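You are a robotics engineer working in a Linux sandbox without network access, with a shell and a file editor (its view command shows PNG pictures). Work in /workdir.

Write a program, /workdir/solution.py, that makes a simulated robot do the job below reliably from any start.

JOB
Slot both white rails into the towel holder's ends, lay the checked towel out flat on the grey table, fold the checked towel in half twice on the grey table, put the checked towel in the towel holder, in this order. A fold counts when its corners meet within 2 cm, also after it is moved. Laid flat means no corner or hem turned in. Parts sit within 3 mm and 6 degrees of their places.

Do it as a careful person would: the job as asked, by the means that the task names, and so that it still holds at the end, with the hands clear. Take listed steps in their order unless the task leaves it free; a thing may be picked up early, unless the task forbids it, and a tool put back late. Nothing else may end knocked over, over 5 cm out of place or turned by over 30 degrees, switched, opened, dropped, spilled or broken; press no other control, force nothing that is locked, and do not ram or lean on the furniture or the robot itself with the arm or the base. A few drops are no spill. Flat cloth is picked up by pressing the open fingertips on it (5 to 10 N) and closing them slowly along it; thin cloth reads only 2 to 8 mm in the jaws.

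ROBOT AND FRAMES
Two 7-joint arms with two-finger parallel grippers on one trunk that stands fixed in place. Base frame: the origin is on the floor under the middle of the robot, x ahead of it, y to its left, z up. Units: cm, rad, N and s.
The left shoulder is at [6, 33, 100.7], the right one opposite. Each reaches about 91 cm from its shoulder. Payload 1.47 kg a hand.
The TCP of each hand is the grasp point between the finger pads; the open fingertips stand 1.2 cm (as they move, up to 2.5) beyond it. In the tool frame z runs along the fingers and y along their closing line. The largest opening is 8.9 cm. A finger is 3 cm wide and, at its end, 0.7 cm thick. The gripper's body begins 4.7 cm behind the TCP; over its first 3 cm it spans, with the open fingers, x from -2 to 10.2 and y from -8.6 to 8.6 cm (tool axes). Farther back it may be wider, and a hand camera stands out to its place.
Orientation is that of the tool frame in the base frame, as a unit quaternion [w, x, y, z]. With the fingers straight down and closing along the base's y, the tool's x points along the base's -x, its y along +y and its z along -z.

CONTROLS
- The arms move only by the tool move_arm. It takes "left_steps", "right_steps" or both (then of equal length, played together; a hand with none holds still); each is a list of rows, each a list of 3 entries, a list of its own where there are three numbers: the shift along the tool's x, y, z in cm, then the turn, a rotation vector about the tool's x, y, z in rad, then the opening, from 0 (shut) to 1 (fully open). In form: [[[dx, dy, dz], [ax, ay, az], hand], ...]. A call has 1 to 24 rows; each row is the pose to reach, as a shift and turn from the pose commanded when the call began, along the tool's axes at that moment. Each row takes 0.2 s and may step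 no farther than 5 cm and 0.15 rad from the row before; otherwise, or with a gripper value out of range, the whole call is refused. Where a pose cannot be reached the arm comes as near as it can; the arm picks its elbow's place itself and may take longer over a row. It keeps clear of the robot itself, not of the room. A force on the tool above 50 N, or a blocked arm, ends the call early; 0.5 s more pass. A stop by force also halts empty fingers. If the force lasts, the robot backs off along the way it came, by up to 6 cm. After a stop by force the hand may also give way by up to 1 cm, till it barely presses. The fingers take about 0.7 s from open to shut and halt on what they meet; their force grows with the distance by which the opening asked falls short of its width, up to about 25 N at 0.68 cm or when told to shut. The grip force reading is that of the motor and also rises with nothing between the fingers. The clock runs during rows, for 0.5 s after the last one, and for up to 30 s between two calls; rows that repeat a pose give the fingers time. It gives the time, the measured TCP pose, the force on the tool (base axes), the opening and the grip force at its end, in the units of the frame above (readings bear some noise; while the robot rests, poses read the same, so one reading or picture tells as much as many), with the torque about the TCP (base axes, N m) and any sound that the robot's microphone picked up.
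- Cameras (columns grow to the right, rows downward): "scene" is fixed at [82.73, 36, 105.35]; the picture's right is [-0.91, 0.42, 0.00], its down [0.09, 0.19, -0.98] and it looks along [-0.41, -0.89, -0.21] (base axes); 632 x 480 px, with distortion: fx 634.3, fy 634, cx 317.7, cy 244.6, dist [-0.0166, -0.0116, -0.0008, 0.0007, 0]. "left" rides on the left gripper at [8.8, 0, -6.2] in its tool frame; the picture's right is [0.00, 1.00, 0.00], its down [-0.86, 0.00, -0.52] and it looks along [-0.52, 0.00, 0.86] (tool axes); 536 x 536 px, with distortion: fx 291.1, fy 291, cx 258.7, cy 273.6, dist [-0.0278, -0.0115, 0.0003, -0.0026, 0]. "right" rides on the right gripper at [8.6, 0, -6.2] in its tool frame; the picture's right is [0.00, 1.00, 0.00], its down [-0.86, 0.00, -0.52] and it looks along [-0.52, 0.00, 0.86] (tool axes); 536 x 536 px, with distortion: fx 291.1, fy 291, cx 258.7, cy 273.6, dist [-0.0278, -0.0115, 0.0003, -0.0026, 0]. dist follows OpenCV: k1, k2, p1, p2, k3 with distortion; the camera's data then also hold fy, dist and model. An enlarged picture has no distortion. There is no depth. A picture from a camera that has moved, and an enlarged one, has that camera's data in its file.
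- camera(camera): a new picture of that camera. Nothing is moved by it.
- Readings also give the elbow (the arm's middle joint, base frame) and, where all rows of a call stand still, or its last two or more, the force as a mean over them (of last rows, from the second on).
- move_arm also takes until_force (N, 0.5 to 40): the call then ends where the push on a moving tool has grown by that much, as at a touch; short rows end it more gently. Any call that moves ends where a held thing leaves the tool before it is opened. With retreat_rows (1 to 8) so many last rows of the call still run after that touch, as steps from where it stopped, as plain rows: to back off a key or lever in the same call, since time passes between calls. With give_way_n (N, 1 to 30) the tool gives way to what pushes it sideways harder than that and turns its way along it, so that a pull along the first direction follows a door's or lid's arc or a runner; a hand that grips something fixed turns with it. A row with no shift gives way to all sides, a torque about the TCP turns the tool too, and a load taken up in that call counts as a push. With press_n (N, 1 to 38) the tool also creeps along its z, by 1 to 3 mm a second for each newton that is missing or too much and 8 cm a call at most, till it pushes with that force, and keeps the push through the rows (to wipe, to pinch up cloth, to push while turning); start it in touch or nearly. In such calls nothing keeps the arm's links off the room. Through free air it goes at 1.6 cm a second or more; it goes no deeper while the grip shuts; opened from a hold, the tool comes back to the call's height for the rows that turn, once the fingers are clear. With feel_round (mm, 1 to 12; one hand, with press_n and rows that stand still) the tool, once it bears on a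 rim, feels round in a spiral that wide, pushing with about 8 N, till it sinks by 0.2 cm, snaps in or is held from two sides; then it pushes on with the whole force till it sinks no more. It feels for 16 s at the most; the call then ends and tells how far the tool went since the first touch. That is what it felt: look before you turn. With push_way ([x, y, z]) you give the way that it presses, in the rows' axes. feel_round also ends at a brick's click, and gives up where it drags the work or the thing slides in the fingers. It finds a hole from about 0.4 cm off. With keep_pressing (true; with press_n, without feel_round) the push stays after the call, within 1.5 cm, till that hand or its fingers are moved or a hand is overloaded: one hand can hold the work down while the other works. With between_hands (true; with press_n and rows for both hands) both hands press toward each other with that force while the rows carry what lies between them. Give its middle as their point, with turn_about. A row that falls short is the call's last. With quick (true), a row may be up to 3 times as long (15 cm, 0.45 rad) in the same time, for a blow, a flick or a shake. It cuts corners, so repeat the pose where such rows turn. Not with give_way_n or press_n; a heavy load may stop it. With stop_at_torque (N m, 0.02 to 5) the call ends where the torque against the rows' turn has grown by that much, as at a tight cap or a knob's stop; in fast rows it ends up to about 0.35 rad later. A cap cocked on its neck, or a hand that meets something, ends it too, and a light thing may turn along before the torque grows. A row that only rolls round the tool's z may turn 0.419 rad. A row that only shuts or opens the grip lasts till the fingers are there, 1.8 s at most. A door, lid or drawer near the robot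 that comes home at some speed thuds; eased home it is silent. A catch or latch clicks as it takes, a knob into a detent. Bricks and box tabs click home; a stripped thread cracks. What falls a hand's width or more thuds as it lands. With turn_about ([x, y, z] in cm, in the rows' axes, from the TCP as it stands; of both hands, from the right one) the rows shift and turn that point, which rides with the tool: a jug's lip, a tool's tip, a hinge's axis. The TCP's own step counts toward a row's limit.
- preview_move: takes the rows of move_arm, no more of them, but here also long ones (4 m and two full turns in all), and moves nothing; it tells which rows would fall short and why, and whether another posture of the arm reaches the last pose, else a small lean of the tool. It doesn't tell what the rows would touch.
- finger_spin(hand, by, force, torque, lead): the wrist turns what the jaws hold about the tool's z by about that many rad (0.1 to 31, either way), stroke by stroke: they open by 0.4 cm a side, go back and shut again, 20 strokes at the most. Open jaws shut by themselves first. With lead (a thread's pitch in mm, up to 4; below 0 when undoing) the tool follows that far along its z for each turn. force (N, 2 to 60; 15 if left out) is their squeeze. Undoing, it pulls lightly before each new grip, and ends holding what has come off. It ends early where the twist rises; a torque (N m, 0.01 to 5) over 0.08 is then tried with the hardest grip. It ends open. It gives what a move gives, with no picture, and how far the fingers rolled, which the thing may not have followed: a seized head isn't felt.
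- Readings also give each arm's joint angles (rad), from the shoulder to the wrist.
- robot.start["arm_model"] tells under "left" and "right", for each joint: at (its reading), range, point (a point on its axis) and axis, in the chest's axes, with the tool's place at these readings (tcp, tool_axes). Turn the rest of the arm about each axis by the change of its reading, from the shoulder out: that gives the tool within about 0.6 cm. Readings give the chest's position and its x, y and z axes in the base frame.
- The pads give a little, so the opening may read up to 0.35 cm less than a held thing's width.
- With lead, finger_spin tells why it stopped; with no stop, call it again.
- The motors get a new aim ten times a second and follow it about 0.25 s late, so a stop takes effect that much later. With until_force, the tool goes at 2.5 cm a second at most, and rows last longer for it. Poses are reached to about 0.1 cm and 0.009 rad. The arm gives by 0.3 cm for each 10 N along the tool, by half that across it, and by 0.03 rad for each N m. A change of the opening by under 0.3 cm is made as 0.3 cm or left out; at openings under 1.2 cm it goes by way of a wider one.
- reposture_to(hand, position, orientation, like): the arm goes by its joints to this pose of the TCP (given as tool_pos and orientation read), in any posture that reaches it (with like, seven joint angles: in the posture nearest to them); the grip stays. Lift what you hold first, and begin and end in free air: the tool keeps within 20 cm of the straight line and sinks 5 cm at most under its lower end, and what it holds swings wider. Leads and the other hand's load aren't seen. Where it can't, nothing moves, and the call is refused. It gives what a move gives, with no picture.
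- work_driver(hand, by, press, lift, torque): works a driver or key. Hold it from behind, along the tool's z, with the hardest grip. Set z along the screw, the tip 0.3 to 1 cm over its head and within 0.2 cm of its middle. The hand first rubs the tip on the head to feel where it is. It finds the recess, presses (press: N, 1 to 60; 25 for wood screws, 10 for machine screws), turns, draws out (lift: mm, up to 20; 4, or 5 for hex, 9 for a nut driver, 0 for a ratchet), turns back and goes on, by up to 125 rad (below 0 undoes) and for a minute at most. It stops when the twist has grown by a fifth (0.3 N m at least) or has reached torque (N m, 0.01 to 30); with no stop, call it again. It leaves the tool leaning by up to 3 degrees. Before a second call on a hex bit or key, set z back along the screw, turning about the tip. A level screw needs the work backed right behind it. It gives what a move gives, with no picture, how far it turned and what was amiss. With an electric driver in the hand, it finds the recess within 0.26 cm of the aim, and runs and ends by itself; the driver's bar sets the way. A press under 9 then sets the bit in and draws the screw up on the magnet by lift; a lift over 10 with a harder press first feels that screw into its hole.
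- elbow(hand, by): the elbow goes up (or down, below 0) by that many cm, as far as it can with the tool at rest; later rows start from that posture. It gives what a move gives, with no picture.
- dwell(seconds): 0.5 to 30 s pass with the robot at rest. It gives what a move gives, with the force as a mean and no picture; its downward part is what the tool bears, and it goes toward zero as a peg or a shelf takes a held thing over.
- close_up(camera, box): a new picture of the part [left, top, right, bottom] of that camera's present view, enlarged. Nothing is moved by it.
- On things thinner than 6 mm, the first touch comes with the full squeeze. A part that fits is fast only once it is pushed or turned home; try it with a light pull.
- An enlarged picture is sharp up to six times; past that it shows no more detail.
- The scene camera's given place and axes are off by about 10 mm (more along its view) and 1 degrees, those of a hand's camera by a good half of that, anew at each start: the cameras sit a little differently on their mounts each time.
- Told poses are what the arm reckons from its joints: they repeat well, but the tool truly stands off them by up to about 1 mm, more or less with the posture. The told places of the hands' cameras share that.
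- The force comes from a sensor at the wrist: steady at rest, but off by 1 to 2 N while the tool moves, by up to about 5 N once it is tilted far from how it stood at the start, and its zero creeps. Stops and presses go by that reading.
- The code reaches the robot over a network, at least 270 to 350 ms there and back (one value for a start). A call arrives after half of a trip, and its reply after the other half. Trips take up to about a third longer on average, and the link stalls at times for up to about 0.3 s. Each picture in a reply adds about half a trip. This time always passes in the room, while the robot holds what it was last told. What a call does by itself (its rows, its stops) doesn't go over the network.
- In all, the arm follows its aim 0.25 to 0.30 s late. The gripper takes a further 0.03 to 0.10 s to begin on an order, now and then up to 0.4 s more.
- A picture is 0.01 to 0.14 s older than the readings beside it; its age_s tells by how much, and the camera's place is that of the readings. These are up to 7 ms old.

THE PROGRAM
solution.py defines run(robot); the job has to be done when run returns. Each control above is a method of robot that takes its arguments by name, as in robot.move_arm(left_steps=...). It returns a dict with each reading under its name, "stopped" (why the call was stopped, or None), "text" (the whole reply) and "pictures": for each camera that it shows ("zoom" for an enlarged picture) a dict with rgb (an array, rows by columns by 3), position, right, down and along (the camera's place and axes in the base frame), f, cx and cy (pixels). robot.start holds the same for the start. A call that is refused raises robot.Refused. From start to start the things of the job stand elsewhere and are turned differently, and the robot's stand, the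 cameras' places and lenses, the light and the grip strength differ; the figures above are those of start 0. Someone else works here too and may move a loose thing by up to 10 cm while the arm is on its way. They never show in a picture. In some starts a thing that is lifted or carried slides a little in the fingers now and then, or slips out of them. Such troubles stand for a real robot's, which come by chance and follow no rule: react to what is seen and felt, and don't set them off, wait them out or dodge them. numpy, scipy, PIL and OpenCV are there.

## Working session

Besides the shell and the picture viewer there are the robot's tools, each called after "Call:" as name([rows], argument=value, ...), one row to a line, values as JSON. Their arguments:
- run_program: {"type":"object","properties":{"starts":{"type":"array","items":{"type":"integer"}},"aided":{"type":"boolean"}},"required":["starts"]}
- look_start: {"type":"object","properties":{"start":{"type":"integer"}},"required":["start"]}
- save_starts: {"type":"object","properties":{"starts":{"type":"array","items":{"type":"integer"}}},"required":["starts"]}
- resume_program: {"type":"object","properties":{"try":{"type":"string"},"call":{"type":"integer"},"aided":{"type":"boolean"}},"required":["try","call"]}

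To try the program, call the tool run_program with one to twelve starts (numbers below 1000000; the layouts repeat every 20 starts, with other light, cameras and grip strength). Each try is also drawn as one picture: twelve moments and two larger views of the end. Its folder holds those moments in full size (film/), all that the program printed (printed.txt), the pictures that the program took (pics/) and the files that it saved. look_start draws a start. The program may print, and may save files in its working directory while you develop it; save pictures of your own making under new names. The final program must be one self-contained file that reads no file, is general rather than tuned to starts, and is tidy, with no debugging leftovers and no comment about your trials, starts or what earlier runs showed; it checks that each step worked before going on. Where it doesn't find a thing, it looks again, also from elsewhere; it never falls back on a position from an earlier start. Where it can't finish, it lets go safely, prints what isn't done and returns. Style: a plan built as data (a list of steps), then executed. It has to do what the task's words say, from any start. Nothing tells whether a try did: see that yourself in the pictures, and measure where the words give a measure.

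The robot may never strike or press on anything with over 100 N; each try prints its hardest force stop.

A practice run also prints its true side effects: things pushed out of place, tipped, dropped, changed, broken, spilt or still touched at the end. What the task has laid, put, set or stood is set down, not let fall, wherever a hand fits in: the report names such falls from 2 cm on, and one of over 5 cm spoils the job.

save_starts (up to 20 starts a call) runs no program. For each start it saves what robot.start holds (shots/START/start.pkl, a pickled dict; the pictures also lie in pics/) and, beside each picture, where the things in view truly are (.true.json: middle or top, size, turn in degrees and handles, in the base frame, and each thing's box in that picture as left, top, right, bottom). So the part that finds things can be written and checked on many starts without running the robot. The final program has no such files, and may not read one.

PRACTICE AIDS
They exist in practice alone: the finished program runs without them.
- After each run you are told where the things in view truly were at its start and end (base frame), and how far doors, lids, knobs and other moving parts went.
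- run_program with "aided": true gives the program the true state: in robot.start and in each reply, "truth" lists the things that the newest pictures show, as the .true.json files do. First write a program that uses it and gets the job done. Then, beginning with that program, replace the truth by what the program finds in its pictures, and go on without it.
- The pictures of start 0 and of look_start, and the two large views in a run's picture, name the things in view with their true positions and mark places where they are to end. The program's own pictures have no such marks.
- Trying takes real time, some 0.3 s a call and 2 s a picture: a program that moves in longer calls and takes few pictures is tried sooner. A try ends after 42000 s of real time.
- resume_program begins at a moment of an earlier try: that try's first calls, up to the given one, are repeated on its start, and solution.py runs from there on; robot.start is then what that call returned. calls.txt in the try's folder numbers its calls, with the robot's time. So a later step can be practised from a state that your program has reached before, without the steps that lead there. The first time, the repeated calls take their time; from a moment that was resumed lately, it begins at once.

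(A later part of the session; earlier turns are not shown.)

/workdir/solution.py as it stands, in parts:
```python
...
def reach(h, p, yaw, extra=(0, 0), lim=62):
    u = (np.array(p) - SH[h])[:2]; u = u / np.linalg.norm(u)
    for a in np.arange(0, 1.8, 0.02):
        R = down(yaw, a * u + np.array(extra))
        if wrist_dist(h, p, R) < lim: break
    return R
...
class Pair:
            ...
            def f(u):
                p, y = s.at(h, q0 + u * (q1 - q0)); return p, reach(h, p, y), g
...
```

View /workdir/tmp/m.png

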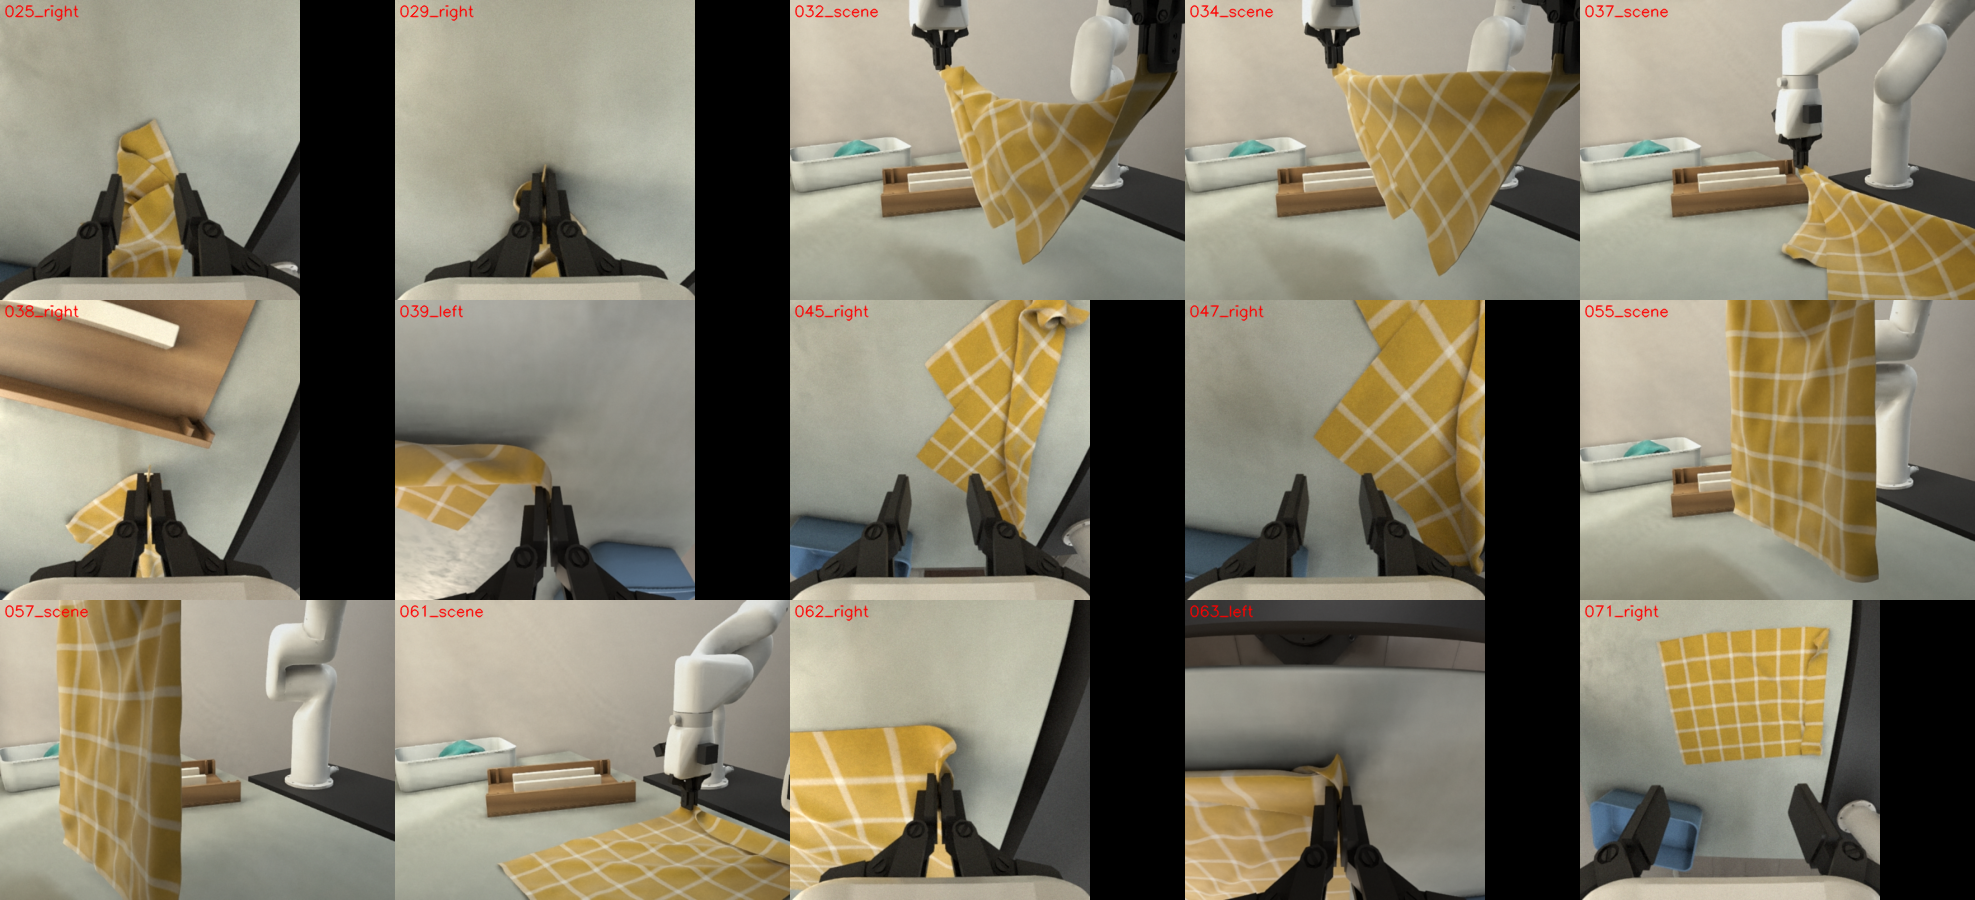

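```bash
mkdir -p /workdir/src && cd /workdir
cat > src/00_head.py <<'E'
"""Slot two rails into a towel holder, spread a towel, fold it twice and lay it in the holder.

Lengths are in cm, angles in rad, forces in N; places are in the robot's base frame.
"""
import math
from dataclasses import dataclass, replace

import cv2
import numpy as np
from scipy import ndimage, optimize
from scipy.spatial.transform import Rotation

PI = math.pi
HANDS = ("left", "right")
TABLE_Z = 74.0


class Trouble(Exception):
    """A step did not go as planned."""


class Slipped(Trouble):
    """A hand has lost what it held."""


def unit(v):
    v = np.asarray(v, float)
    return v / np.linalg.norm(v)


def heading(angle):
    return np.array([math.cos(angle), math.sin(angle)])


def angle_of(v):
    return math.atan2(v[1], v[0])


def left_of(v):
    return np.array([-v[1], v[0]])


def at_height(xy, z):
    xy = np.asarray(xy, float)[..., :2]
    return np.concatenate([xy, np.full(xy.shape[:-1] + (1,), float(z))], axis=-1)


def nearest_turn(angle, near, period=PI):
    """The angle, give or take whole periods, that lies closest to near."""
    return angle + period * round((near - angle) / period)


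def rectangle(centre, angle, length, width):
    along = heading(angle)
    signs = np.array([[1, 1], [-1, 1], [-1, -1], [1, -1]]) / 2
    return np.asarray(centre)[:2] + signs[:, :1] * length * along + signs[:, 1:] * width * left_of(along)


E
cat > src/10_arms.py <<'E'
# ---------------------------------------------------------------- arms

SHOULDER = {"left": np.array([6.0, 33.0, 100.7]), "right": np.array([6.0, -33.0, 100.7])}
WRIST_BACK, WRIST_ASIDE, WRIST_RANGE = 24.68, 7.6, 62.5
FULL_GAP = 8.89
ROWS_PER_CALL = 24
ROW_TURN = 0.135


def orientation(yaw, lean=(0.0, 0.0)):
    """Tool axes with the fingers down, turned by yaw and then leant toward the given (x, y).

    At yaw 0 the jaws close along y and the camera is on the robot's side.
    """
    tip = Rotation.from_rotvec([lean[1], -lean[0], 0.0])
    return (tip * Rotation.from_euler("z", yaw)).as_matrix() @ np.diag([-1.0, 1.0, -1.0])


def outward(hand, pos):
    return unit(np.asarray(pos)[:2] - SHOULDER[hand][:2])


def easy_yaw(hand, pos):
    """The yaw in the middle of the wrist's range."""
    return angle_of(outward(hand, pos)) + PI


def closing_yaw(hand, pos, line):
    """The easier of the two yaws that close the jaws along this line."""
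    return nearest_turn(angle_of(line) - PI / 2, easy_yaw(hand, pos))


def stretch(hand, pos, axes):
    """How far the wrist is from the shoulder in this pose."""
    span = np.asarray(pos) - WRIST_BACK * axes[:, 2] - SHOULDER[hand]
    along = span @ axes[:, 2]
    return math.hypot(along, math.sqrt(max(span @ span - along**2, 0.0)) - WRIST_ASIDE)


def lean_to_reach(hand, pos, lean=(0.0, 0.0), way=None, limit=WRIST_RANGE):
    """The given lean, with as little added along way (default: outward) as brings pos into reach."""
    out = outward(hand, pos)
    way = out if way is None else unit(way) * math.copysign(1.0, np.dot(way, out))
    lean = np.asarray(lean, float)
    amounts = np.arange(0.0, 1.8, 0.01)
    spans = []
    for amount in amounts:
        spans.append(stretch(hand, pos, orientation(0.0, lean + amount * way)))
        if spans[-1] <= limit:
            break
    return lean + amounts[int(np.argmin(spans))] * way


def tip_length(gap):
    """How far the fingertips stand beyond the TCP at this opening."""
    return 2.5 - 0.0155 * gap**2


@dataclass
class Aim:
    """Where a hand is to go. A yaw or gap of None stays as it is."""
    pos: np.ndarray
    yaw: float = None
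    gap: float = None
    lean: tuple = (0.0, 0.0)


class Arms:
    """Moves the hands along straight legs and keeps their latest readings."""

    def __init__(self, robot):
        self.robot = robot
        self.readings = dict(robot.start)
        self.gap = {hand: self.width(hand) for hand in HANDS}
        self.holding = set()

    def call(self, control, **arguments):
        try:
            reply = getattr(self.robot, control)(**arguments)
        except self.robot.Refused as refusal:
            raise Trouble(f"{control} was refused: {refusal}") from refusal
        if control != "preview_move":
            self.readings.update(reply)
        return reply

    def pos(self, hand):
        return np.array(self.readings[hand + "_tool_pos"], float)

    def axes(self, hand):
        w, x, y, z = self.readings[hand + "_orientation"]
        return Rotation.from_quat([x, y, z, w]).as_matrix()

    def width(self, hand):
        return self.readings[hand + "_gripper_width"]

    def force(self, hand):
        return np.array(self.readings[hand + "_wrist_force"], float)

    def here(self, hand):
        """The present pose as an Aim."""
        pos, axes = self.pos(hand), self.axes(hand)
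        fingers = axes[:, 2]
        sideways = np.linalg.norm(fingers[:2])
        lean = fingers[:2] * math.atan2(sideways, -fingers[2]) / max(sideways, 1e-9)
        turn = orientation(0.0, lean).T @ axes
        yaw = nearest_turn(-math.atan2(turn[1, 0], turn[0, 0]), easy_yaw(hand, pos), 2 * PI)
        return Aim(pos, yaw, self.gap[hand], lean)

    def _frames(self, legs, step):
        """Poses, one for each row, that lead through the legs; a leg maps hands to Aims."""
        last = {hand: self.here(hand) for leg in legs for hand in leg}
        frames = []
        for leg in legs:
            goal = dict(last)
            for hand, aim in leg.items():
                pos = np.asarray(aim.pos, float)
                yaw = last[hand].yaw if aim.yaw is None else aim.yaw
                goal[hand] = Aim(pos, nearest_turn(yaw, easy_yaw(hand, pos), 2 * PI),
                                 last[hand].gap if aim.gap is None else aim.gap, lean_to_reach(hand, pos, aim.lean))
            count = max(max(np.linalg.norm(goal[hand].pos - last[hand].pos) / step,
                            math.hypot(goal[hand].yaw - last[hand].yaw,
                                       np.linalg.norm(goal[hand].lean - last[hand].lean)) / ROW_TURN, 1)
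                        for hand in goal)
            while True:
                part = [{hand: self._between(hand, last[hand], goal[hand], share) for hand in goal}
                        for share in np.linspace(0, 1, math.ceil(count) + 1)]
                turns = [Rotation.from_matrix(a[hand][1].T @ b[hand][1]).magnitude()
                         for a, b in zip(part, part[1:]) for hand in goal]
                if max(turns) <= ROW_TURN or count > 150:
                    break
                count *= 1.15
            frames += part[1:]
            last = goal
        return frames

    @staticmethod
    def _between(hand, start, end, share):
        pos = start.pos + share * (end.pos - start.pos)
        lean = lean_to_reach(hand, pos, start.lean + share * (end.lean - start.lean), limit=WRIST_RANGE + 1.5)
        return pos, orientation(start.yaw + share * (end.yaw - start.yaw), lean), end.gap

    def _rows(self, frames):
        rows = {}
        for hand in frames[0]:
            pos, axes = self.pos(hand), self.axes(hand)
            rows[hand + "_steps"] = [
                [(axes.T @ (p - pos)).tolist(), Rotation.from_matrix(axes.T @ r).as_rotvec().tolist(),
                 float(np.clip(gap / FULL_GAP, 0, 1))] for p, r, gap in (frame[hand] for frame in frames)]
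        return rows

    def play(self, frames, **options):
        """Runs the frames. True if they all ran, False if a touch that was asked for ended them."""
        while frames:
            part, frames = frames[:ROWS_PER_CALL], frames[ROWS_PER_CALL:]
            reply = self.call("move_arm", **self._rows(part), **options)
            self.gap.update({hand: frame[2] for hand, frame in part[-1].items()})
            stopped = reply["stopped"]
            if stopped and "left the tool" in stopped:
                if any(f"{hand} hand" in stopped for hand in self.holding):
                    raise Slipped(stopped)
                away = [sum(np.linalg.norm(f[hand][0] - self.pos(hand)) +
                            10 * np.linalg.norm(f[hand][1] - self.axes(hand)) for hand in f) for f in part]
                frames = part[int(np.argmin(away)):] + frames
            elif stopped and "until_force" in options and "limit" not in stopped:
                return False
            elif stopped:
                raise Trouble(stopped)
            elif "out of reach" in reply["text"]:
                if any(np.linalg.norm(f[0] - self.pos(hand)) > 1.0 for hand, f in part[-1].items()):
                    raise Trouble(next(line for line in reply["text"].splitlines() if "out of reach" in line))
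        return True

    def go(self, *legs, step=4.5, rest=0, **options):
        """Moves through the legs, at most step a row, then rests for so many rows."""
        frames = self._frames(legs, step)
        return self.play(frames + frames[-1:] * rest, **options)

    def can_go(self, *legs):
        frames = self._frames(legs, 4.5)
        keep = np.unique(np.linspace(0, len(frames) - 1, ROWS_PER_CALL).round().astype(int))
        return "every row is in reach" in self.call("preview_move", **self._rows([frames[i] for i in keep]))

    def shifted(self, hand, shift, gap=None):
        here = self.here(hand)
        return replace(here, pos=here.pos + shift, gap=gap)


E
cat > src/20_view.py <<'E'
# ---------------------------------------------------------------- pictures

LENS = np.array([8.7, 0.0, -6.2])
CLEAR_TILT = 0.27
CLEAR_WAY = np.array([-math.sin(CLEAR_TILT), 0.0, math.cos(CLEAR_TILT)])


class View:
    """A picture of a hand camera. mount (a turn and a shift in the camera's axes) corrects its stated place."""

    def __init__(self, picture, mount):
        self.rgb = np.asarray(picture["rgb"])
        self.mount = mount
        self.stated_place = np.array(picture["position"], float)
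        self.stated_axes = np.array([picture["right"], picture["down"], picture["along"]], float).T
        self.focal = np.array([picture["f"], picture.get("fy", picture["f"])], float)
        self.middle = np.array([picture["cx"], picture["cy"]], float)
        self.dist = np.array(picture.get("dist", np.zeros(5)), float)

    def pose(self, mount=None):
        mount = self.mount if mount is None else mount
        return (self.stated_place + self.stated_axes @ mount[3:],
                self.stated_axes @ Rotation.from_rotvec(mount[:3]).as_matrix())

    def project(self, points, mount=None):
        place, axes = self.pose(mount)
        local = (points - place) @ axes
        x, y = np.moveaxis(np.clip(local[..., :2] / np.maximum(local[..., 2:], 1e-3), -1.3, 1.3), -1, 0)
        k1, k2, p1, p2, k3 = self.dist
        r2 = x * x + y * y
        scale = 1 + r2 * (k1 + r2 * (k2 + r2 * k3))
        bent = np.stack([x * scale + 2 * p1 * x * y + p2 * (r2 + 2 * x * x),
                         y * scale + p1 * (r2 + 2 * y * y) + 2 * p2 * x * y], axis=-1)
        return bent * self.focal + self.middle

    def clear(self, pixels):
        """Which pixels lie inside the picture and beside the open hand."""
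        height, width = self.rgb.shape[:2]
        x, y = np.moveaxis((pixels - self.middle) / self.focal, -1, 0)
        inside = (pixels > 2).all(-1) & (pixels[..., 0] < width - 3) & (pixels[..., 1] < height - 3)
        return inside & ((y < 0.13) | ((abs(x) < 0.27) & (y < 0.65)))

    def sample(self, points):
        """The colours at a grid of points, and which of them are in view."""
        pixels = self.project(points).astype(np.float32)
        colours = cv2.remap(self.rgb.astype(np.float32), pixels[..., 0], pixels[..., 1], cv2.INTER_LINEAR)
        return colours, self.clear(pixels)


class Eye:
    """The right hand's camera."""

    def __init__(self, arms):
        self.arms = arms
        self.mount = np.zeros(6)

    def snap(self):
        return View(self.arms.call("camera", camera="right")["pictures"]["right"], self.mount)

    @staticmethod
    def aim_at(target, distance, yaw):
        """A pose that has the target amid the clear part of the picture, as steeply as the arm can."""
        for slant in np.arange(0.0, 1.0, 0.05):
            lean = -CLEAR_TILT * heading(yaw) + slant * outward("right", target)
            axes = orientation(yaw, lean)
            pos = np.asarray(target) - axes @ (distance * CLEAR_WAY + LENS)
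            if stretch("right", pos, axes) <= WRIST_RANGE:
                break
        return Aim(pos, yaw, FULL_GAP, lean)

    def look(self, target, distance, yaw=PI / 2):
        self.arms.go({"right": self.aim_at(at_height(target, TABLE_Z), distance, yaw)}, rest=1)
        return self.snap()


class Chart:
    """A square grid over the table, for pictures redrawn as if from straight above. Rows run along x."""

    def __init__(self, centre, half, cell):
        self.cell = cell
        self.origin = np.asarray(centre, float)[:2] - half
        self.size = int(2 * half / cell) + 1
        self.points = self.origin + cell * np.moveaxis(np.indices((self.size, self.size)), 0, -1)

    def draw(self, view, z=TABLE_Z):
        return view.sample(at_height(self.points, z))

    def place(self, pixels):
        """Table coordinates of OpenCV points."""
        return self.origin + self.cell * np.asarray(pixels, float)[..., ::-1]

    def pixel(self, points):
        return ((np.asarray(points, float)[..., :2] - self.origin) / self.cell)[..., ::-1]

    def disc(self, radius):
        size = 2 * max(1, round(radius / self.cell)) + 1
        return cv2.getStructuringElement(cv2.MORPH_ELLIPSE, (size, size))

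    def fill(self, polygon):
        mask = np.zeros((self.size, self.size), np.uint8)
        cv2.fillPoly(mask, [np.int32(np.round(self.pixel(polygon) * 16))], 1, shift=4)
        return mask > 0


E
cat > dev/build.sh <<'E'
#!/bin/bash
# build.sh [dev file appended]
cd /workdir; cat src/*.py $@ > solution.py; python3 -c "import ast;ast.parse(open('solution.py').read())"; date
E
cat > dev/s1.py <<'E'
def truth(reply, name):
    return [t for t in reply['truth'] if t['name'] == name and 'centre' in t]
def run(robot):
    arms = Arms(robot); eye = Eye(arms)
    print('robot', [k for k in robot.start if k not in ('text', 'pictures', 'truth', 'arm_model')])
    arms.go({'left': Aim([28, 38, 108], PI, FULL_GAP), 'right': eye.aim_at([48, -45, 74], 50, PI / 2)}, rest=1)
    r = arms.call('camera', camera='right')
    H = truth(r, 'towel holder')[0]; c = np.array(H['centre']); a = math.radians(H['yaw'])
    y0 = nearest_turn(a, easy_yaw('right', c) - PI / 2)
    for yaw, d in ((y0, 32), (y0 + PI / 2, 40), (y0 + PI, 28)):
        try: eye.look(c, d, yaw)
        except Trouble as e: print('TROUBLE', e)
        print(round(yaw - easy_yaw('right', c), 2), arms.here('right'), arms.readings['right_elbow'])
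    r = arms.call('camera', camera='scene')
    eye.look([48, c[1] + 38], 55)
    print(arms.here('right'), arms.readings['right_elbow'], arms.readings['t'])
E
bash dev/build.sh dev/s1.py
```

```text
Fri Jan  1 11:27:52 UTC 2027
```

Call:
run_program(starts=[0,1,2,3,4,5,6,7,8,9], aided=true)

```text
start 0: the program ran to its end; ended at 26 s after 13 calls; force stops 0; side effects: none; picture: runs/023_start0/film.png
truly, at the start (base frame, cm): towel holder middle [51.0, -52.3, 76.5], turned -93.0 degrees; white rail middle [51.2, -48.7, 76.9], turned -3.0 degrees; white rail middle [50.8, -55.9, 76.9], turned -3.0 degrees; checked towel middle [56.0, -15.2, 76.3], its own corners [[46.2, -16.8, 74.1], [52.9, -24.6, 74.9], [69.2, -6.7, 74.1], [50.2, -18.6, 78.7]], 18% lying open; grey table top [68.5, -28.0, 74.0], turned 90.0 degrees; laundry tub middle [60.1, 22.3, 78.2], turned -87.0 degrees
truly, at the end (base frame, cm): towel holder middle [51.0, -52.3, 76.5], turned -93.0 degrees; white rail middle [51.2, -48.7, 76.9], turned -3.0 degrees; white rail middle [50.8, -55.9, 76.9], turned -3.0 degrees; checked towel middle [56.0, -15.2, 76.3], its own corners [[46.2, -16.8, 74.1], [52.9, -24.6, 74.9], [69.2, -6.7, 74.1], [50.2, -18.6, 78.7]], 18% lying open; grey table top [68.5, -28.0, 74.0], turned 90.0 degrees
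robot ['stopped', 't', 'left_tool_pos', 'left_orientation', 'left_wrist_force', 'left_torque', 'left_gripper_width', 'left_finger_force', 'left_joint angles', 'left_elbow', 'right_tool_pos', 'right_orientation', 'right_wrist_force', 'right_torque', 'right_gripper_width', 'right_finger_force', 'right_joint angles', 'right_elbow', 'chest position', 'chest axes']
-1.22 Aim(pos=array([ 51.33, -45.52,  97.62]), yaw=1.5179891869869286, gap=8.89, lean=array([-0.01263987, -0.26364743])) [10.51, -33.19, 130.08]
0.35 Aim(pos=array([ 44.29, -51.92, 105.77]), yaw=3.0911492657798845, gap=8.89, lean=array([ 0.26842992, -0.01479567])) [1.51, -29.5, 129.91]
1.92 Aim(pos=array([ 50.59, -59.02,  93.69]), yaw=4.6581165915987555, gap=8.89, lean=array([0.01314332, 0.27503291])) [17.11, -40.6, 127.19]
Aim(pos=array([ 45.8 ,  -8.43, 120.81]), yaw=1.5722218433033195, gap=8.89, lean=array([ 0.04413058, -0.25091876])) [17.39, -28.31, 127.81] 25.2

start 1: the program ran to its end; ended at 25 s after 12 calls; force stops 0; side effects: none; picture: runs/023_start1/film.png
truly, at the start (base frame, cm): towel holder middle [42.1, -55.4, 76.5], turned 78.0 degrees; white rail middle [41.3, -58.9, 76.9], turned 168.0 degrees; white rail middle [42.8, -51.9, 76.9], turned 168.0 degrees; checked towel middle [46.0, -20.2, 76.3], its own corners [[36.2, -21.8, 74.1], [42.9, -29.6, 74.9], [59.2, -11.7, 74.1], [40.2, -23.6, 78.7]], 18% lying open; grey table top [58.5, -33.0, 74.0], turned 90.0 degrees; towel holder top [42.1, -55.4, 74.8], turned 78.0 degrees; laundry tub middle [48.2, 17.4, 78.2], turned -79.0 degrees
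truly, at the end (base frame, cm): towel holder middle [42.1, -55.4, 76.5], turned 78.0 degrees; white rail middle [41.3, -58.9, 76.9], turned 168.0 degrees; white rail middle [42.8, -51.9, 76.9], turned 168.0 degrees; checked towel middle [46.0, -20.2, 76.3], its own corners [[36.2, -21.8, 74.1], [42.9, -29.6, 74.9], [59.2, -11.7, 74.1], [40.2, -23.6, 78.7]], 18% lying open; grey table top [58.5, -33.0, 74.0], turned 90.0 degrees; towel holder top [42.1, -55.4, 74.8], turned 78.0 degrees; laundry tub middle [48.2, 17.4, 78.2], turned -79.0 degrees
robot ['stopped', 't', 'left_tool_pos', 'left_orientation', 'left_wrist_force', 'left_torque', 'left_gripper_width', 'left_finger_force', 'left_joint angles', 'left_elbow', 'right_tool_pos', 'right_orientation', 'right_wrist_force', 'right_torque', 'right_gripper_width', 'right_finger_force', 'right_joint angles', 'right_elbow', 'chest position', 'chest axes']
-1.22 Aim(pos=array([ 43.42, -48.87,  97.72]), yaw=1.3592502012890482, gap=8.89, lean=array([-0.05538092, -0.26645833])) [5.91, -27.6, 130.0]
0.35 Aim(pos=array([ 35.6 , -54.  , 105.73]), yaw=2.9354294365443927, gap=8.89, lean=array([ 0.26201129, -0.05936355])) [-4.38, -26.5, 127.8]
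1.92 Aim(pos=array([ 40.67, -61.99,  93.66]), yaw=4.506519463469343, gap=8.89, lean=array([0.05435587, 0.26390464])) [12.08, -37.78, 129.4]
Aim(pos=array([ 48.12, -10.68, 120.84]), yaw=1.5707963267948966, gap=8.89, lean=array([-0.00425448, -0.26519611])) [19.6, -27.4, 126.6] 24.3

start 2: the program ran to its end; ended at 24 s after 12 calls; force stops 0; side effects: none; picture: runs/023_start2/film.png
truly, at the start (base frame, cm): towel holder middle [44.4, -49.7, 76.5], turned 161.0 degrees; white rail middle [47.8, -50.8, 76.9], turned -109.0 degrees; white rail middle [40.9, -48.6, 76.9], turned -109.0 degrees; checked towel middle [51.0, -15.1, 76.3], its own corners [[41.2, -16.8, 74.1], [47.9, -24.6, 74.9], [64.2, -6.7, 74.1], [45.2, -18.6, 78.7]], 18% lying open; grey table top [63.5, -28.0, 74.0], turned 90.0 degrees; towel holder top [44.4, -49.7, 74.8], turned 161.0 degrees; laundry tub middle [73.4, 18.7, 78.2], turned -100.0 degrees
truly, at the end (base frame, cm): towel holder middle [44.4, -49.7, 76.5], turned 161.0 degrees; white rail middle [47.8, -50.8, 76.9], turned -109.0 degrees; white rail middle [40.9, -48.6, 76.9], turned -109.0 degrees; checked towel middle [51.0, -15.1, 76.3], its own corners [[41.2, -16.8, 74.1], [47.9, -24.6, 74.9], [64.2, -6.7, 74.1], [45.2, -18.6, 78.7]], 18% lying open; grey table top [63.5, -28.0, 74.0], turned 90.0 degrees; towel holder top [44.4, -49.7, 74.8], turned 161.0 degrees
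robot ['stopped', 't', 'left_tool_pos', 'left_orientation', 'left_wrist_force', 'left_torque', 'left_gripper_width', 'left_finger_force', 'left_joint angles', 'left_elbow', 'right_tool_pos', 'right_orientation', 'right_wrist_force', 'right_torque', 'right_gripper_width', 'right_finger_force', 'right_joint angles', 'right_elbow', 'chest position', 'chest axes']
-3.06 Aim(pos=array([ 50.88, -51.83,  97.79]), yaw=-0.32034058345310035, gap=8.89, lean=array([-0.25608337,  0.08811828])) [18.41, -37.2, 127.42]
-1.49 Aim(pos=array([ 46.64, -43.27, 105.62]), yaw=1.2381526567586185, gap=8.89, lean=array([-0.08937376, -0.2582471 ])) [6.32, -32.89, 130.49]
0.08 Aim(pos=array([ 38.05, -47.48,  93.68]), yaw=2.8046530116577, gap=8.89, lean=array([ 0.26367529, -0.08963663])) [-7.39, -35.3, 127.19]
Aim(pos=array([ 46.02,  -6.  , 120.76]), yaw=1.5722218433033195, gap=8.89, lean=array([ 0.03846583, -0.24531847])) [18.52, -25.79, 126.69] 23.2

start 3: the program ran to its end; ended at 24 s after 12 calls; force stops 0; side effects: none; picture: runs/023_start3/film.png
truly, at the start (base frame, cm): towel holder middle [49.5, -47.7, 76.5], turned 12.0 degrees; white rail middle [45.9, -48.4, 76.9], turned 102.0 degrees; white rail middle [53.0, -46.9, 76.9], turned 102.0 degrees; checked towel middle [46.0, -10.2, 76.3], its own corners [[36.2, -11.8, 74.1], [42.9, -19.6, 74.9], [59.2, -1.7, 74.1], [40.2, -13.6, 78.7]], 18% lying open; grey table top [58.5, -23.0, 74.0], turned 90.0 degrees; towel holder top [49.5, -47.7, 74.8], turned 12.0 degrees; laundry tub middle [49.3, 24.9, 78.2], turned -104.0 degrees
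truly, at the end (base frame, cm): towel holder middle [49.5, -47.7, 76.5], turned 12.0 degrees; white rail middle [45.9, -48.4, 76.9], turned 102.0 degrees; white rail middle [53.0, -46.9, 76.9], turned 102.0 degrees; checked towel middle [46.0, -10.2, 76.3], its own corners [[36.2, -11.8, 74.1], [42.9, -19.6, 74.9], [59.2, -1.7, 74.1], [40.2, -13.6, 78.7]], 18% lying open; grey table top [58.5, -23.0, 74.0], turned 90.0 degrees; towel holder top [49.5, -47.7, 74.8], turned 12.0 degrees; laundry tub middle [49.3, 24.9, 78.2], turned -104.0 degrees
robot ['stopped', 't', 'left_tool_pos', 'left_orientation', 'left_wrist_force', 'left_torque', 'left_gripper_width', 'left_finger_force', 'left_joint angles', 'left_elbow', 'right_tool_pos', 'right_orientation', 'right_wrist_force', 'right_torque', 'right_gripper_width', 'right_finger_force', 'right_joint angles', 'right_elbow', 'chest position', 'chest axes']
-2.61 Aim(pos=array([ 56.14, -46.32,  97.8 ]), yaw=0.21440331168002322, gap=8.89, lean=array([-0.26126124, -0.06646018])) [20.22, -41.21, 125.52]
-1.04 Aim(pos=array([ 48.14, -41.13, 105.8 ]), yaw=1.7795045698745726, gap=8.89, lean=array([ 0.05725449, -0.26070143])) [4.91, -26.69, 129.8]
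0.54 Aim(pos=array([ 42.86, -49.11,  93.6 ]), yaw=3.353988537439473, gap=8.89, lean=array([0.26264872, 0.05423562])) [2.1, -30.81, 130.11]
Aim(pos=array([ 44.  ,  -5.39, 121.01]), yaw=1.567947325872961, gap=8.89, lean=array([ 0.08758656, -0.22129704])) [9.29, -16.91, 125.49] 23.4

start 4: the program ran to its end; ended at 24 s after 12 calls; force stops 0; side effects: none; picture: runs/023_start4/film.png
truly, at the start (base frame, cm): towel holder middle [43.1, -46.6, 76.5], turned 74.0 degrees; white rail middle [42.1, -50.1, 76.9], turned 164.0 degrees; white rail middle [44.1, -43.1, 76.9], turned 164.0 degrees; checked towel middle [46.0, -5.1, 76.3], its own corners [[36.2, -6.8, 74.1], [42.9, -14.6, 74.9], [59.2, 3.3, 74.1], [40.2, -8.6, 78.7]], 18% lying open; grey table top [58.5, -18.0, 74.0], turned 90.0 degrees; towel holder top [43.1, -46.6, 74.8], turned 74.0 degrees; teal t-shirt middle [60.6, -76.8, 77.6], its own corners (two of the hem, then the upper outer ends) [[62.0, -85.0, 74.6], [60.2, -78.1, 74.5], [71.0, -72.1, 74.5], [53.2, -82.5, 74.5]], the middle of its top edge [63.1, -69.0, 75.0], 19% lying open
truly, at the end (base frame, cm): towel holder middle [43.1, -46.6, 76.5], turned 74.0 degrees; white rail middle [42.1, -50.1, 76.9], turned 164.0 degrees; white rail middle [44.1, -43.1, 76.9], turned 164.0 degrees; checked towel middle [46.0, -5.1, 76.3], its own corners [[36.2, -6.8, 74.1], [42.9, -14.6, 74.9], [59.2, 3.3, 74.1], [40.2, -8.6, 78.7]], 18% lying open; grey table top [58.5, -18.0, 74.0], turned 90.0 degrees
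robot ['stopped', 't', 'left_tool_pos', 'left_orientation', 'left_wrist_force', 'left_torque', 'left_gripper_width', 'left_finger_force', 'left_joint angles', 'left_elbow', 'right_tool_pos', 'right_orientation', 'right_wrist_force', 'right_torque', 'right_gripper_width', 'right_finger_force', 'right_joint angles', 'right_elbow', 'chest position', 'chest axes']
-1.5 Aim(pos=array([ 44.92, -40.08,  97.58]), yaw=1.293056689505513, gap=8.89, lean=array([-0.07343652, -0.25899125])) [5.81, -25.01, 129.4]
0.07 Aim(pos=array([ 36.69, -44.77, 105.75]), yaw=2.860082300168783, gap=8.89, lean=array([ 0.26167257, -0.06949722])) [-7.99, -24.9, 125.7]
1.64 Aim(pos=array([ 41.15, -53.09,  93.71]), yaw=4.4390849908349885, gap=8.89, lean=array([0.07488615, 0.25310135])) [6.5, -35.52, 130.39]
Aim(pos=array([ 44.25,  -4.33, 121.01]), yaw=1.5665258706514096, gap=8.89, lean=array([ 0.08032735, -0.21418005])) [18.1, -27.61, 127.41] 23.7

start 5: the program ran to its end; ended at 24 s after 12 calls; force stops 0; side effects: none; picture: runs/023_start5/film.png
truly, at the start (base frame, cm): towel holder middle [48.4, -42.4, 76.5], turned 83.0 degrees; white rail middle [48.0, -46.0, 76.9], turned 173.0 degrees; white rail middle [48.8, -38.9, 76.9], turned 173.0 degrees; checked towel middle [56.0, -10.1, 76.3], its own corners [[46.2, -11.8, 74.1], [52.9, -19.6, 74.9], [69.2, -1.7, 74.1], [50.2, -13.6, 78.7]], 18% lying open; grey table top [68.5, -23.0, 74.0], turned 90.0 degrees; towel holder top [48.4, -42.4, 74.8], turned 83.0 degrees
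truly, at the end (base frame, cm): towel holder middle [48.4, -42.4, 76.5], turned 83.0 degrees; white rail middle [48.0, -46.0, 76.9], turned 173.0 degrees; white rail middle [48.8, -38.9, 76.9], turned 173.0 degrees; checked towel middle [56.0, -10.1, 76.3], its own corners [[46.2, -11.8, 74.1], [52.9, -19.6, 74.9], [69.2, -1.7, 74.1], [50.2, -13.6, 78.7]], 18% lying open; grey table top [68.5, -23.0, 74.0], turned 90.0 degrees; towel holder top [48.4, -42.4, 74.8], turned 83.0 degrees
robot ['stopped', 't', 'left_tool_pos', 'left_orientation', 'left_wrist_force', 'left_torque', 'left_gripper_width', 'left_finger_force', 'left_joint angles', 'left_elbow', 'right_tool_pos', 'right_orientation', 'right_wrist_force', 'right_torque', 'right_gripper_width', 'right_finger_force', 'right_joint angles', 'right_elbow', 'chest position', 'chest axes']
-1.47 Aim(pos=array([ 49.18, -35.8 ,  97.68]), yaw=1.4564717960018765, gap=8.89, lean=array([-0.02588655, -0.27850995])) [8.2, -27.9, 129.89]
0.1 Aim(pos=array([ 41.77, -41.62, 105.72]), yaw=3.0143631419957484, gap=8.89, lean=array([ 0.27144513, -0.02934925])) [-4.5, -25.8, 127.6]
1.67 Aim(pos=array([ 47.5 , -49.09,  93.67]), yaw=4.592361613009609, gap=8.89, lean=array([0.02767582, 0.27131063])) [11.39, -35.69, 129.91]
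Aim(pos=array([ 42.26,  -1.52, 120.59]), yaw=1.5707963267948966, gap=8.89, lean=array([ 0.1246506, -0.1869759])) [17.3, -27.91, 127.8] 23.5

start 6: the program ran to its end; ended at 28 s after 13 calls; force stops 0; side effects: none; picture: runs/023_start6/film.png
truly, at the start (base frame, cm): towel holder middle [47.6, -45.7, 76.5], turned 161.0 degrees; white rail middle [51.0, -46.9, 76.9], turned -109.0 degrees; white rail middle [44.2, -44.5, 76.9], turned -109.0 degrees; checked towel middle [46.0, -10.2, 76.3], its own corners [[36.2, -11.8, 74.1], [42.9, -19.6, 74.9], [59.2, -1.7, 74.1], [40.2, -13.6, 78.7]], 18% lying open; grey table top [58.5, -23.0, 74.0], turned 90.0 degrees; towel holder top [47.6, -45.7, 74.8], turned 161.0 degrees
truly, at the end (base frame, cm): towel holder middle [47.6, -45.7, 76.5], turned 161.0 degrees; white rail middle [51.0, -46.9, 76.9], turned -109.0 degrees; white rail middle [44.2, -44.5, 76.9], turned -109.0 degrees; checked towel middle [46.0, -10.2, 76.3], its own corners [[36.2, -11.8, 74.1], [42.9, -19.6, 74.9], [59.2, -1.7, 74.1], [40.2, -13.6, 78.7]], 18% lying open; grey table top [58.5, -23.0, 74.0], turned 90.0 degrees; towel holder top [47.6, -45.7, 74.8], turned 161.0 degrees; laundry tub middle [58.3, 28.5, 78.2], turned -65.0 degrees
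robot ['stopped', 't', 'left_tool_pos', 'left_orientation', 'left_wrist_force', 'left_torque', 'left_gripper_width', 'left_finger_force', 'left_joint angles', 'left_elbow', 'right_tool_pos', 'right_orientation', 'right_wrist_force', 'right_torque', 'right_gripper_width', 'right_finger_force', 'right_joint angles', 'right_elbow', 'chest position', 'chest axes']
-0.04 Aim(pos=array([ 41.21, -43.46,  97.73]), yaw=2.8112952987605397, gap=8.89, lean=array([ 0.25152448, -0.08867639])) [-4.1, -28.1, 128.3]
1.54 Aim(pos=array([ 45.45, -52.16, 105.73]), yaw=4.382560998933347, gap=8.89, lean=array([0.09137332, 0.25519475])) [7.2, -35.31, 130.42]
3.11 Aim(pos=array([ 53.87, -47.93,  93.66]), yaw=5.950564687547338, gap=8.89, lean=array([-0.25587647,  0.08771253])) [19.79, -39.17, 126.32]
Aim(pos=array([ 44.  ,  -3.41, 120.83]), yaw=1.573645327716832, gap=8.89, lean=array([ 0.08822178, -0.21823367])) [16.62, -26.1, 127.71] 27.6

start 7: the program ran to its end; ended at 24 s after 12 calls; force stops 0; side effects: none; picture: runs/023_start7/film.png
truly, at the start (base frame, cm): towel holder middle [59.2, -48.1, 76.5], turned -143.0 degrees; white rail middle [62.1, -45.9, 76.9], turned -53.0 degrees; white rail middle [56.3, -50.2, 76.9], turned -53.0 degrees; checked towel middle [61.0, -10.1, 76.3], its own corners [[51.2, -11.8, 74.1], [57.9, -19.6, 74.9], [74.2, -1.7, 74.1], [55.2, -13.6, 78.7]], 18% lying open; grey table top [73.5, -23.0, 74.0], turned 90.0 degrees; towel holder top [59.2, -48.1, 74.8], turned -143.0 degrees
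truly, at the end (base frame, cm): towel holder middle [59.2, -48.1, 76.5], turned -143.0 degrees; white rail middle [62.1, -45.9, 76.9], turned -53.0 degrees; white rail middle [56.3, -50.2, 76.9], turned -53.0 degrees; checked towel middle [61.0, -10.1, 76.3], its own corners [[51.2, -11.8, 74.1], [57.9, -19.6, 74.9], [74.2, -1.7, 74.1], [55.2, -13.6, 78.7]], 18% lying open; grey table top [73.5, -23.0, 74.0], turned 90.0 degrees; towel holder top [59.2, -48.1, 74.8], turned -143.0 degrees
robot ['stopped', 't', 'left_tool_pos', 'left_orientation', 'left_wrist_force', 'left_torque', 'left_gripper_width', 'left_finger_force', 'left_joint angles', 'left_elbow', 'right_tool_pos', 'right_orientation', 'right_wrist_force', 'right_torque', 'right_gripper_width', 'right_finger_force', 'right_joint angles', 'right_elbow', 'chest position', 'chest axes']
-2.22 Aim(pos=array([ 64.52, -44.17,  97.6 ]), yaw=0.6473325217307911, gap=8.89, lean=array([-0.22175533, -0.16539272])) [27.59, -40.9, 119.6]
-0.65 Aim(pos=array([ 55.1 , -42.7 , 105.77]), yaw=2.217005015161514, gap=8.89, lean=array([ 0.16803153, -0.2114724 ])) [9.5, -28.41, 129.89]
0.92 Aim(pos=array([ 53.83, -52.2 ,  93.79]), yaw=3.7863700863961594, gap=8.89, lean=array([0.2199856 , 0.15806987])) [12.0, -38.8, 129.3]
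Aim(pos=array([ 44.  ,  -5.48, 120.77]), yaw=1.5707963267948966, gap=8.89, lean=array([ 0.08364036, -0.22540367])) [10.29, -12.32, 121.71] 23.6

start 8: the program ran to its end; ended at 25 s after 12 calls; force stops 0; side effects: none; picture: runs/023_start8/film.png
truly, at the start (base frame, cm): towel holder middle [55.4, -29.6, 76.5], turned -128.0 degrees; white rail middle [57.6, -26.7, 76.9], turned -38.0 degrees; white rail middle [53.2, -32.4, 76.9], turned -38.0 degrees; checked towel middle [61.0, -0.1, 76.3], its own corners [[51.2, -1.8, 74.1], [57.9, -9.6, 74.9], [74.2, 8.3, 74.1], [55.2, -3.6, 78.7]], 18% lying open; grey table top [73.5, -13.0, 74.0], turned 90.0 degrees; towel holder top [55.4, -29.6, 74.8], turned -128.0 degrees
truly, at the end (base frame, cm): towel holder middle [55.4, -29.6, 76.5], turned -128.0 degrees; white rail middle [57.6, -26.7, 76.9], turned -38.0 degrees; white rail middle [53.2, -32.4, 76.9], turned -38.0 degrees; checked towel middle [61.0, -0.1, 76.3], its own corners [[51.2, -1.8, 74.1], [57.9, -9.6, 74.9], [74.2, 8.3, 74.1], [55.2, -3.6, 78.7]], 18% lying open; grey table top [73.5, -13.0, 74.0], turned 90.0 degrees; towel holder top [55.4, -29.6, 74.8], turned -128.0 degrees
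robot ['stopped', 't', 'left_tool_pos', 'left_orientation', 'left_wrist_force', 'left_torque', 'left_gripper_width', 'left_finger_force', 'left_joint angles', 'left_elbow', 'right_tool_pos', 'right_orientation', 'right_wrist_force', 'right_torque', 'right_gripper_width', 'right_finger_force', 'right_joint angles', 'right_elbow', 'chest position', 'chest axes']
-2.3 Aim(pos=array([ 59.5 , -24.3 ,  97.64]), yaw=0.906537840598758, gap=8.89, lean=array([-0.16903948, -0.21173141])) [24.81, -36.4, 123.49]
-0.73 Aim(pos=array([ 50.08, -25.43, 105.75]), yaw=2.481489116459409, gap=8.89, lean=array([ 0.21627248, -0.16742179])) [2.3, -23.98, 128.8]
0.84 Aim(pos=array([ 51.23, -34.88,  93.66]), yaw=4.048130494188551, gap=8.89, lean=array([0.16546  , 0.2100088])) [8.09, -32.11, 130.41]
Aim(pos=array([ 39.79,   6.76, 120.56]), yaw=1.5679554196146777, gap=8.89, lean=array([ 0.17403103, -0.08945013])) [7.89, -14.29, 123.79] 24.0

start 9: the program crashed; ended at 19 s after 9 calls; force stops 0; side effects: none; picture: runs/023_start9/film.png
truly, at the start (base frame, cm): towel holder middle [41.6, -49.0, 76.5], turned -24.0 degrees; white rail middle [38.3, -47.6, 76.9], turned 66.0 degrees; white rail middle [44.9, -50.5, 76.9], turned 66.0 degrees; checked towel middle [46.0, -10.1, 76.3], its own corners [[36.2, -11.8, 74.1], [42.9, -19.6, 74.9], [59.2, -1.7, 74.1], [40.2, -13.6, 78.7]], 18% lying open; grey table top [58.5, -23.0, 74.0], turned 90.0 degrees; towel holder top [41.6, -49.0, 74.8], turned -24.0 degrees; laundry tub middle [59.1, 25.7, 78.2], turned -87.0 degrees
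truly, at the end (base frame, cm): towel holder middle [41.6, -49.0, 76.5], turned -24.0 degrees; white rail middle [38.3, -47.6, 76.9], turned 66.0 degrees; white rail middle [44.9, -50.5, 76.9], turned 66.0 degrees; checked towel middle [46.0, -10.1, 76.3], its own corners [[36.2, -11.8, 74.1], [42.9, -19.6, 74.9], [59.2, -1.7, 74.1], [40.2, -13.6, 78.7]], 18% lying open; grey table top [58.5, -23.0, 74.0], turned 90.0 degrees; towel holder top [41.6, -49.0, 74.8], turned -24.0 degrees; teal t-shirt middle [60.6, -81.8, 77.6], its own corners (two of the hem, then the upper outer ends) [[62.0, -90.0, 74.6], [60.2, -83.1, 74.5], [71.0, -77.1, 74.5], [53.2, -87.5, 74.5]], the middle of its top edge [63.1, -74.0, 75.0], 19% lying open; laundry tub middle [61.5, -82.6, 78.2], turned -90.0 degrees
robot ['stopped', 't', 'left_tool_pos', 'left_orientation', 'left_wrist_force', 'left_torque', 'left_gripper_width', 'left_finger_force', 'left_joint angles', 'left_elbow', 'right_tool_pos', 'right_orientation', 'right_wrist_force', 'right_torque', 'right_gripper_width', 'right_finger_force', 'right_joint angles', 'right_elbow', 'chest position', 'chest axes']
-3.14 Aim(pos=array([ 47.78, -51.78,  97.74]), yaw=5.8602939191283046, gap=8.89, lean=array([-0.24403881,  0.10573085])) [16.6, -34.5, 128.51]
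TROUBLE right hand out of reach, approached as far as the arm can: row 9 (row 9: joint 7 at its end (1 is at the shoulder); short by 0.3 cm and 0.105 rad)
-1.57 Aim(pos=array([ 47.07, -50.  ,  99.29]), yaw=4.943447177167812, gap=8.89, lean=array([-0.21928063,  0.03305174])) [35.21, -29.49, 95.9]
TROUBLE right hand out of reach, approached as far as the arm can: row 1 (row 1: joint 7 at its end (1 is at the shoulder); short by 0.8 cm and 0.14 rad)
0.0 Aim(pos=array([ 47.04, -50.04,  99.3 ]), yaw=4.940619459296056, gap=8.89, lean=array([-0.21958579,  0.03618269])) [35.2, -29.6, 96.01]
Traceback (most recent call last):
  File "solution.py", line 364, in run
    eye.look([48, c[1] + 38], 55)
    ~~~~~~~~^^^^^^^^^^^^^^^^^^^^^
  File "solution.py", line 317, in look
    self.arms.go({"right": self.aim_at(at_height(target, TABLE_Z), distance, yaw)}, rest=1)
    ~~~~~~~~~~~~^^^^^^^^^^^^^^^^^^^^^^^^^^^^^^^^^^^^^^^^^^^^^^^^^^^^^^^^^^^^^^^^^^^^^^^^^^^
  File "solution.py", line 234, in go
    return self.play(frames + frames[-1:] * rest, **options)
           ~~~~~~~~~^^^^^^^^^^^^^^^^^^^^^^^^^^^^^^^^^^^^^^^^
  File "solution.py", line 228, in play
    raise Trouble(next(line for line in reply["text"].splitlines() if "out of reach" in line))
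<run_path>.Trouble: right hand out of reach, approached as far as the arm can: row 1 (row 1: joint 7 at its end (1 is at the shoulder); short by 1.9 cm and 0.14 rad)
```

```bash
cd /workdir; ls runs | tail -10; ls runs/023_start0/pics; stat -c '%y %n' runs/02[3-9]*/printed.txt runs/03*/printed.txt; grep -h TROUBLE runs/02[3-9]*/printed.txt runs/03*/printed.txt
```

```text
023_start0
023_start1
023_start2
023_start3
023_start4
023_start5
023_start6
023_start7
023_start8
023_start9
000_left.json
000_left.png
000_right.json
000_right.png
000_scene.json
000_scene.png
004_right.json
004_right.png
006_right.json
006_right.png
009_right.json
009_right.png
011_right.json
011_right.png
012_scene.json
012_scene.png
016_right.json
016_right.png
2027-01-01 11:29:03.867548197 +0000 runs/023_start0/printed.txt
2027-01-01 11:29:01.519548098 +0000 runs/023_start1/printed.txt
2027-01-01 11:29:25.063549091 +0000 runs/023_start2/printed.txt
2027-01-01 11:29:28.527549237 +0000 runs/023_start3/printed.txt
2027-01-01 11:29:01.099548080 +0000 runs/023_start4/printed.txt
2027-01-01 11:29:00.667548062 +0000 runs/023_start5/printed.txt
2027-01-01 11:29:00.531548056 +0000 runs/023_start6/printed.txt
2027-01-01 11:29:28.767549247 +0000 runs/023_start7/printed.txt
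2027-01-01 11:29:30.099549303 +0000 runs/023_start8/printed.txt
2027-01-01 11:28:53.659550637 +0000 runs/023_start9/printed.txt
TROUBLE right hand out of reach, approached as far as the arm can: row 9 (row 9: joint 7 at its end (1 is at the shoulder); short by 0.3 cm and 0.105 rad)
TROUBLE right hand out of reach, approached as far as the arm can: row 1 (row 1: joint 7 at its end (1 is at the shoulder); short by 0.8 cm and 0.14 rad)stat: cannot statx 'runs/03*/printed.txt': No such file or directory
grep: runs/03*/printed.txt: No such file or directory
```

```bash
cd /workdir
cat > dev/s1.py <<'E'
def truth(reply, name):
    return [t for t in reply['truth'] if t['name'] == name and 'centre' in t]
def run(robot):
    arms = Arms(robot); eye = Eye(arms)
    arms.go({'left': Aim([28, 38, 108], PI, FULL_GAP), 'right': eye.aim_at([48, -45, 74], 50, PI / 2)}, rest=1)
    r = arms.call('camera', camera='right')
    H = truth(r, 'towel holder')[0]; c = np.array(H['centre']); e = easy_yaw('right', c)
    for yaw, d in ((e - PI / 2, 34), (e, 40), (e + PI / 2, 30)):
        eye.look(c, d, yaw)
    eye.look([48, c[1] + 38], 55)
E
bash dev/build.sh dev/s1.py
```

```text
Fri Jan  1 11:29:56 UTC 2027
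```

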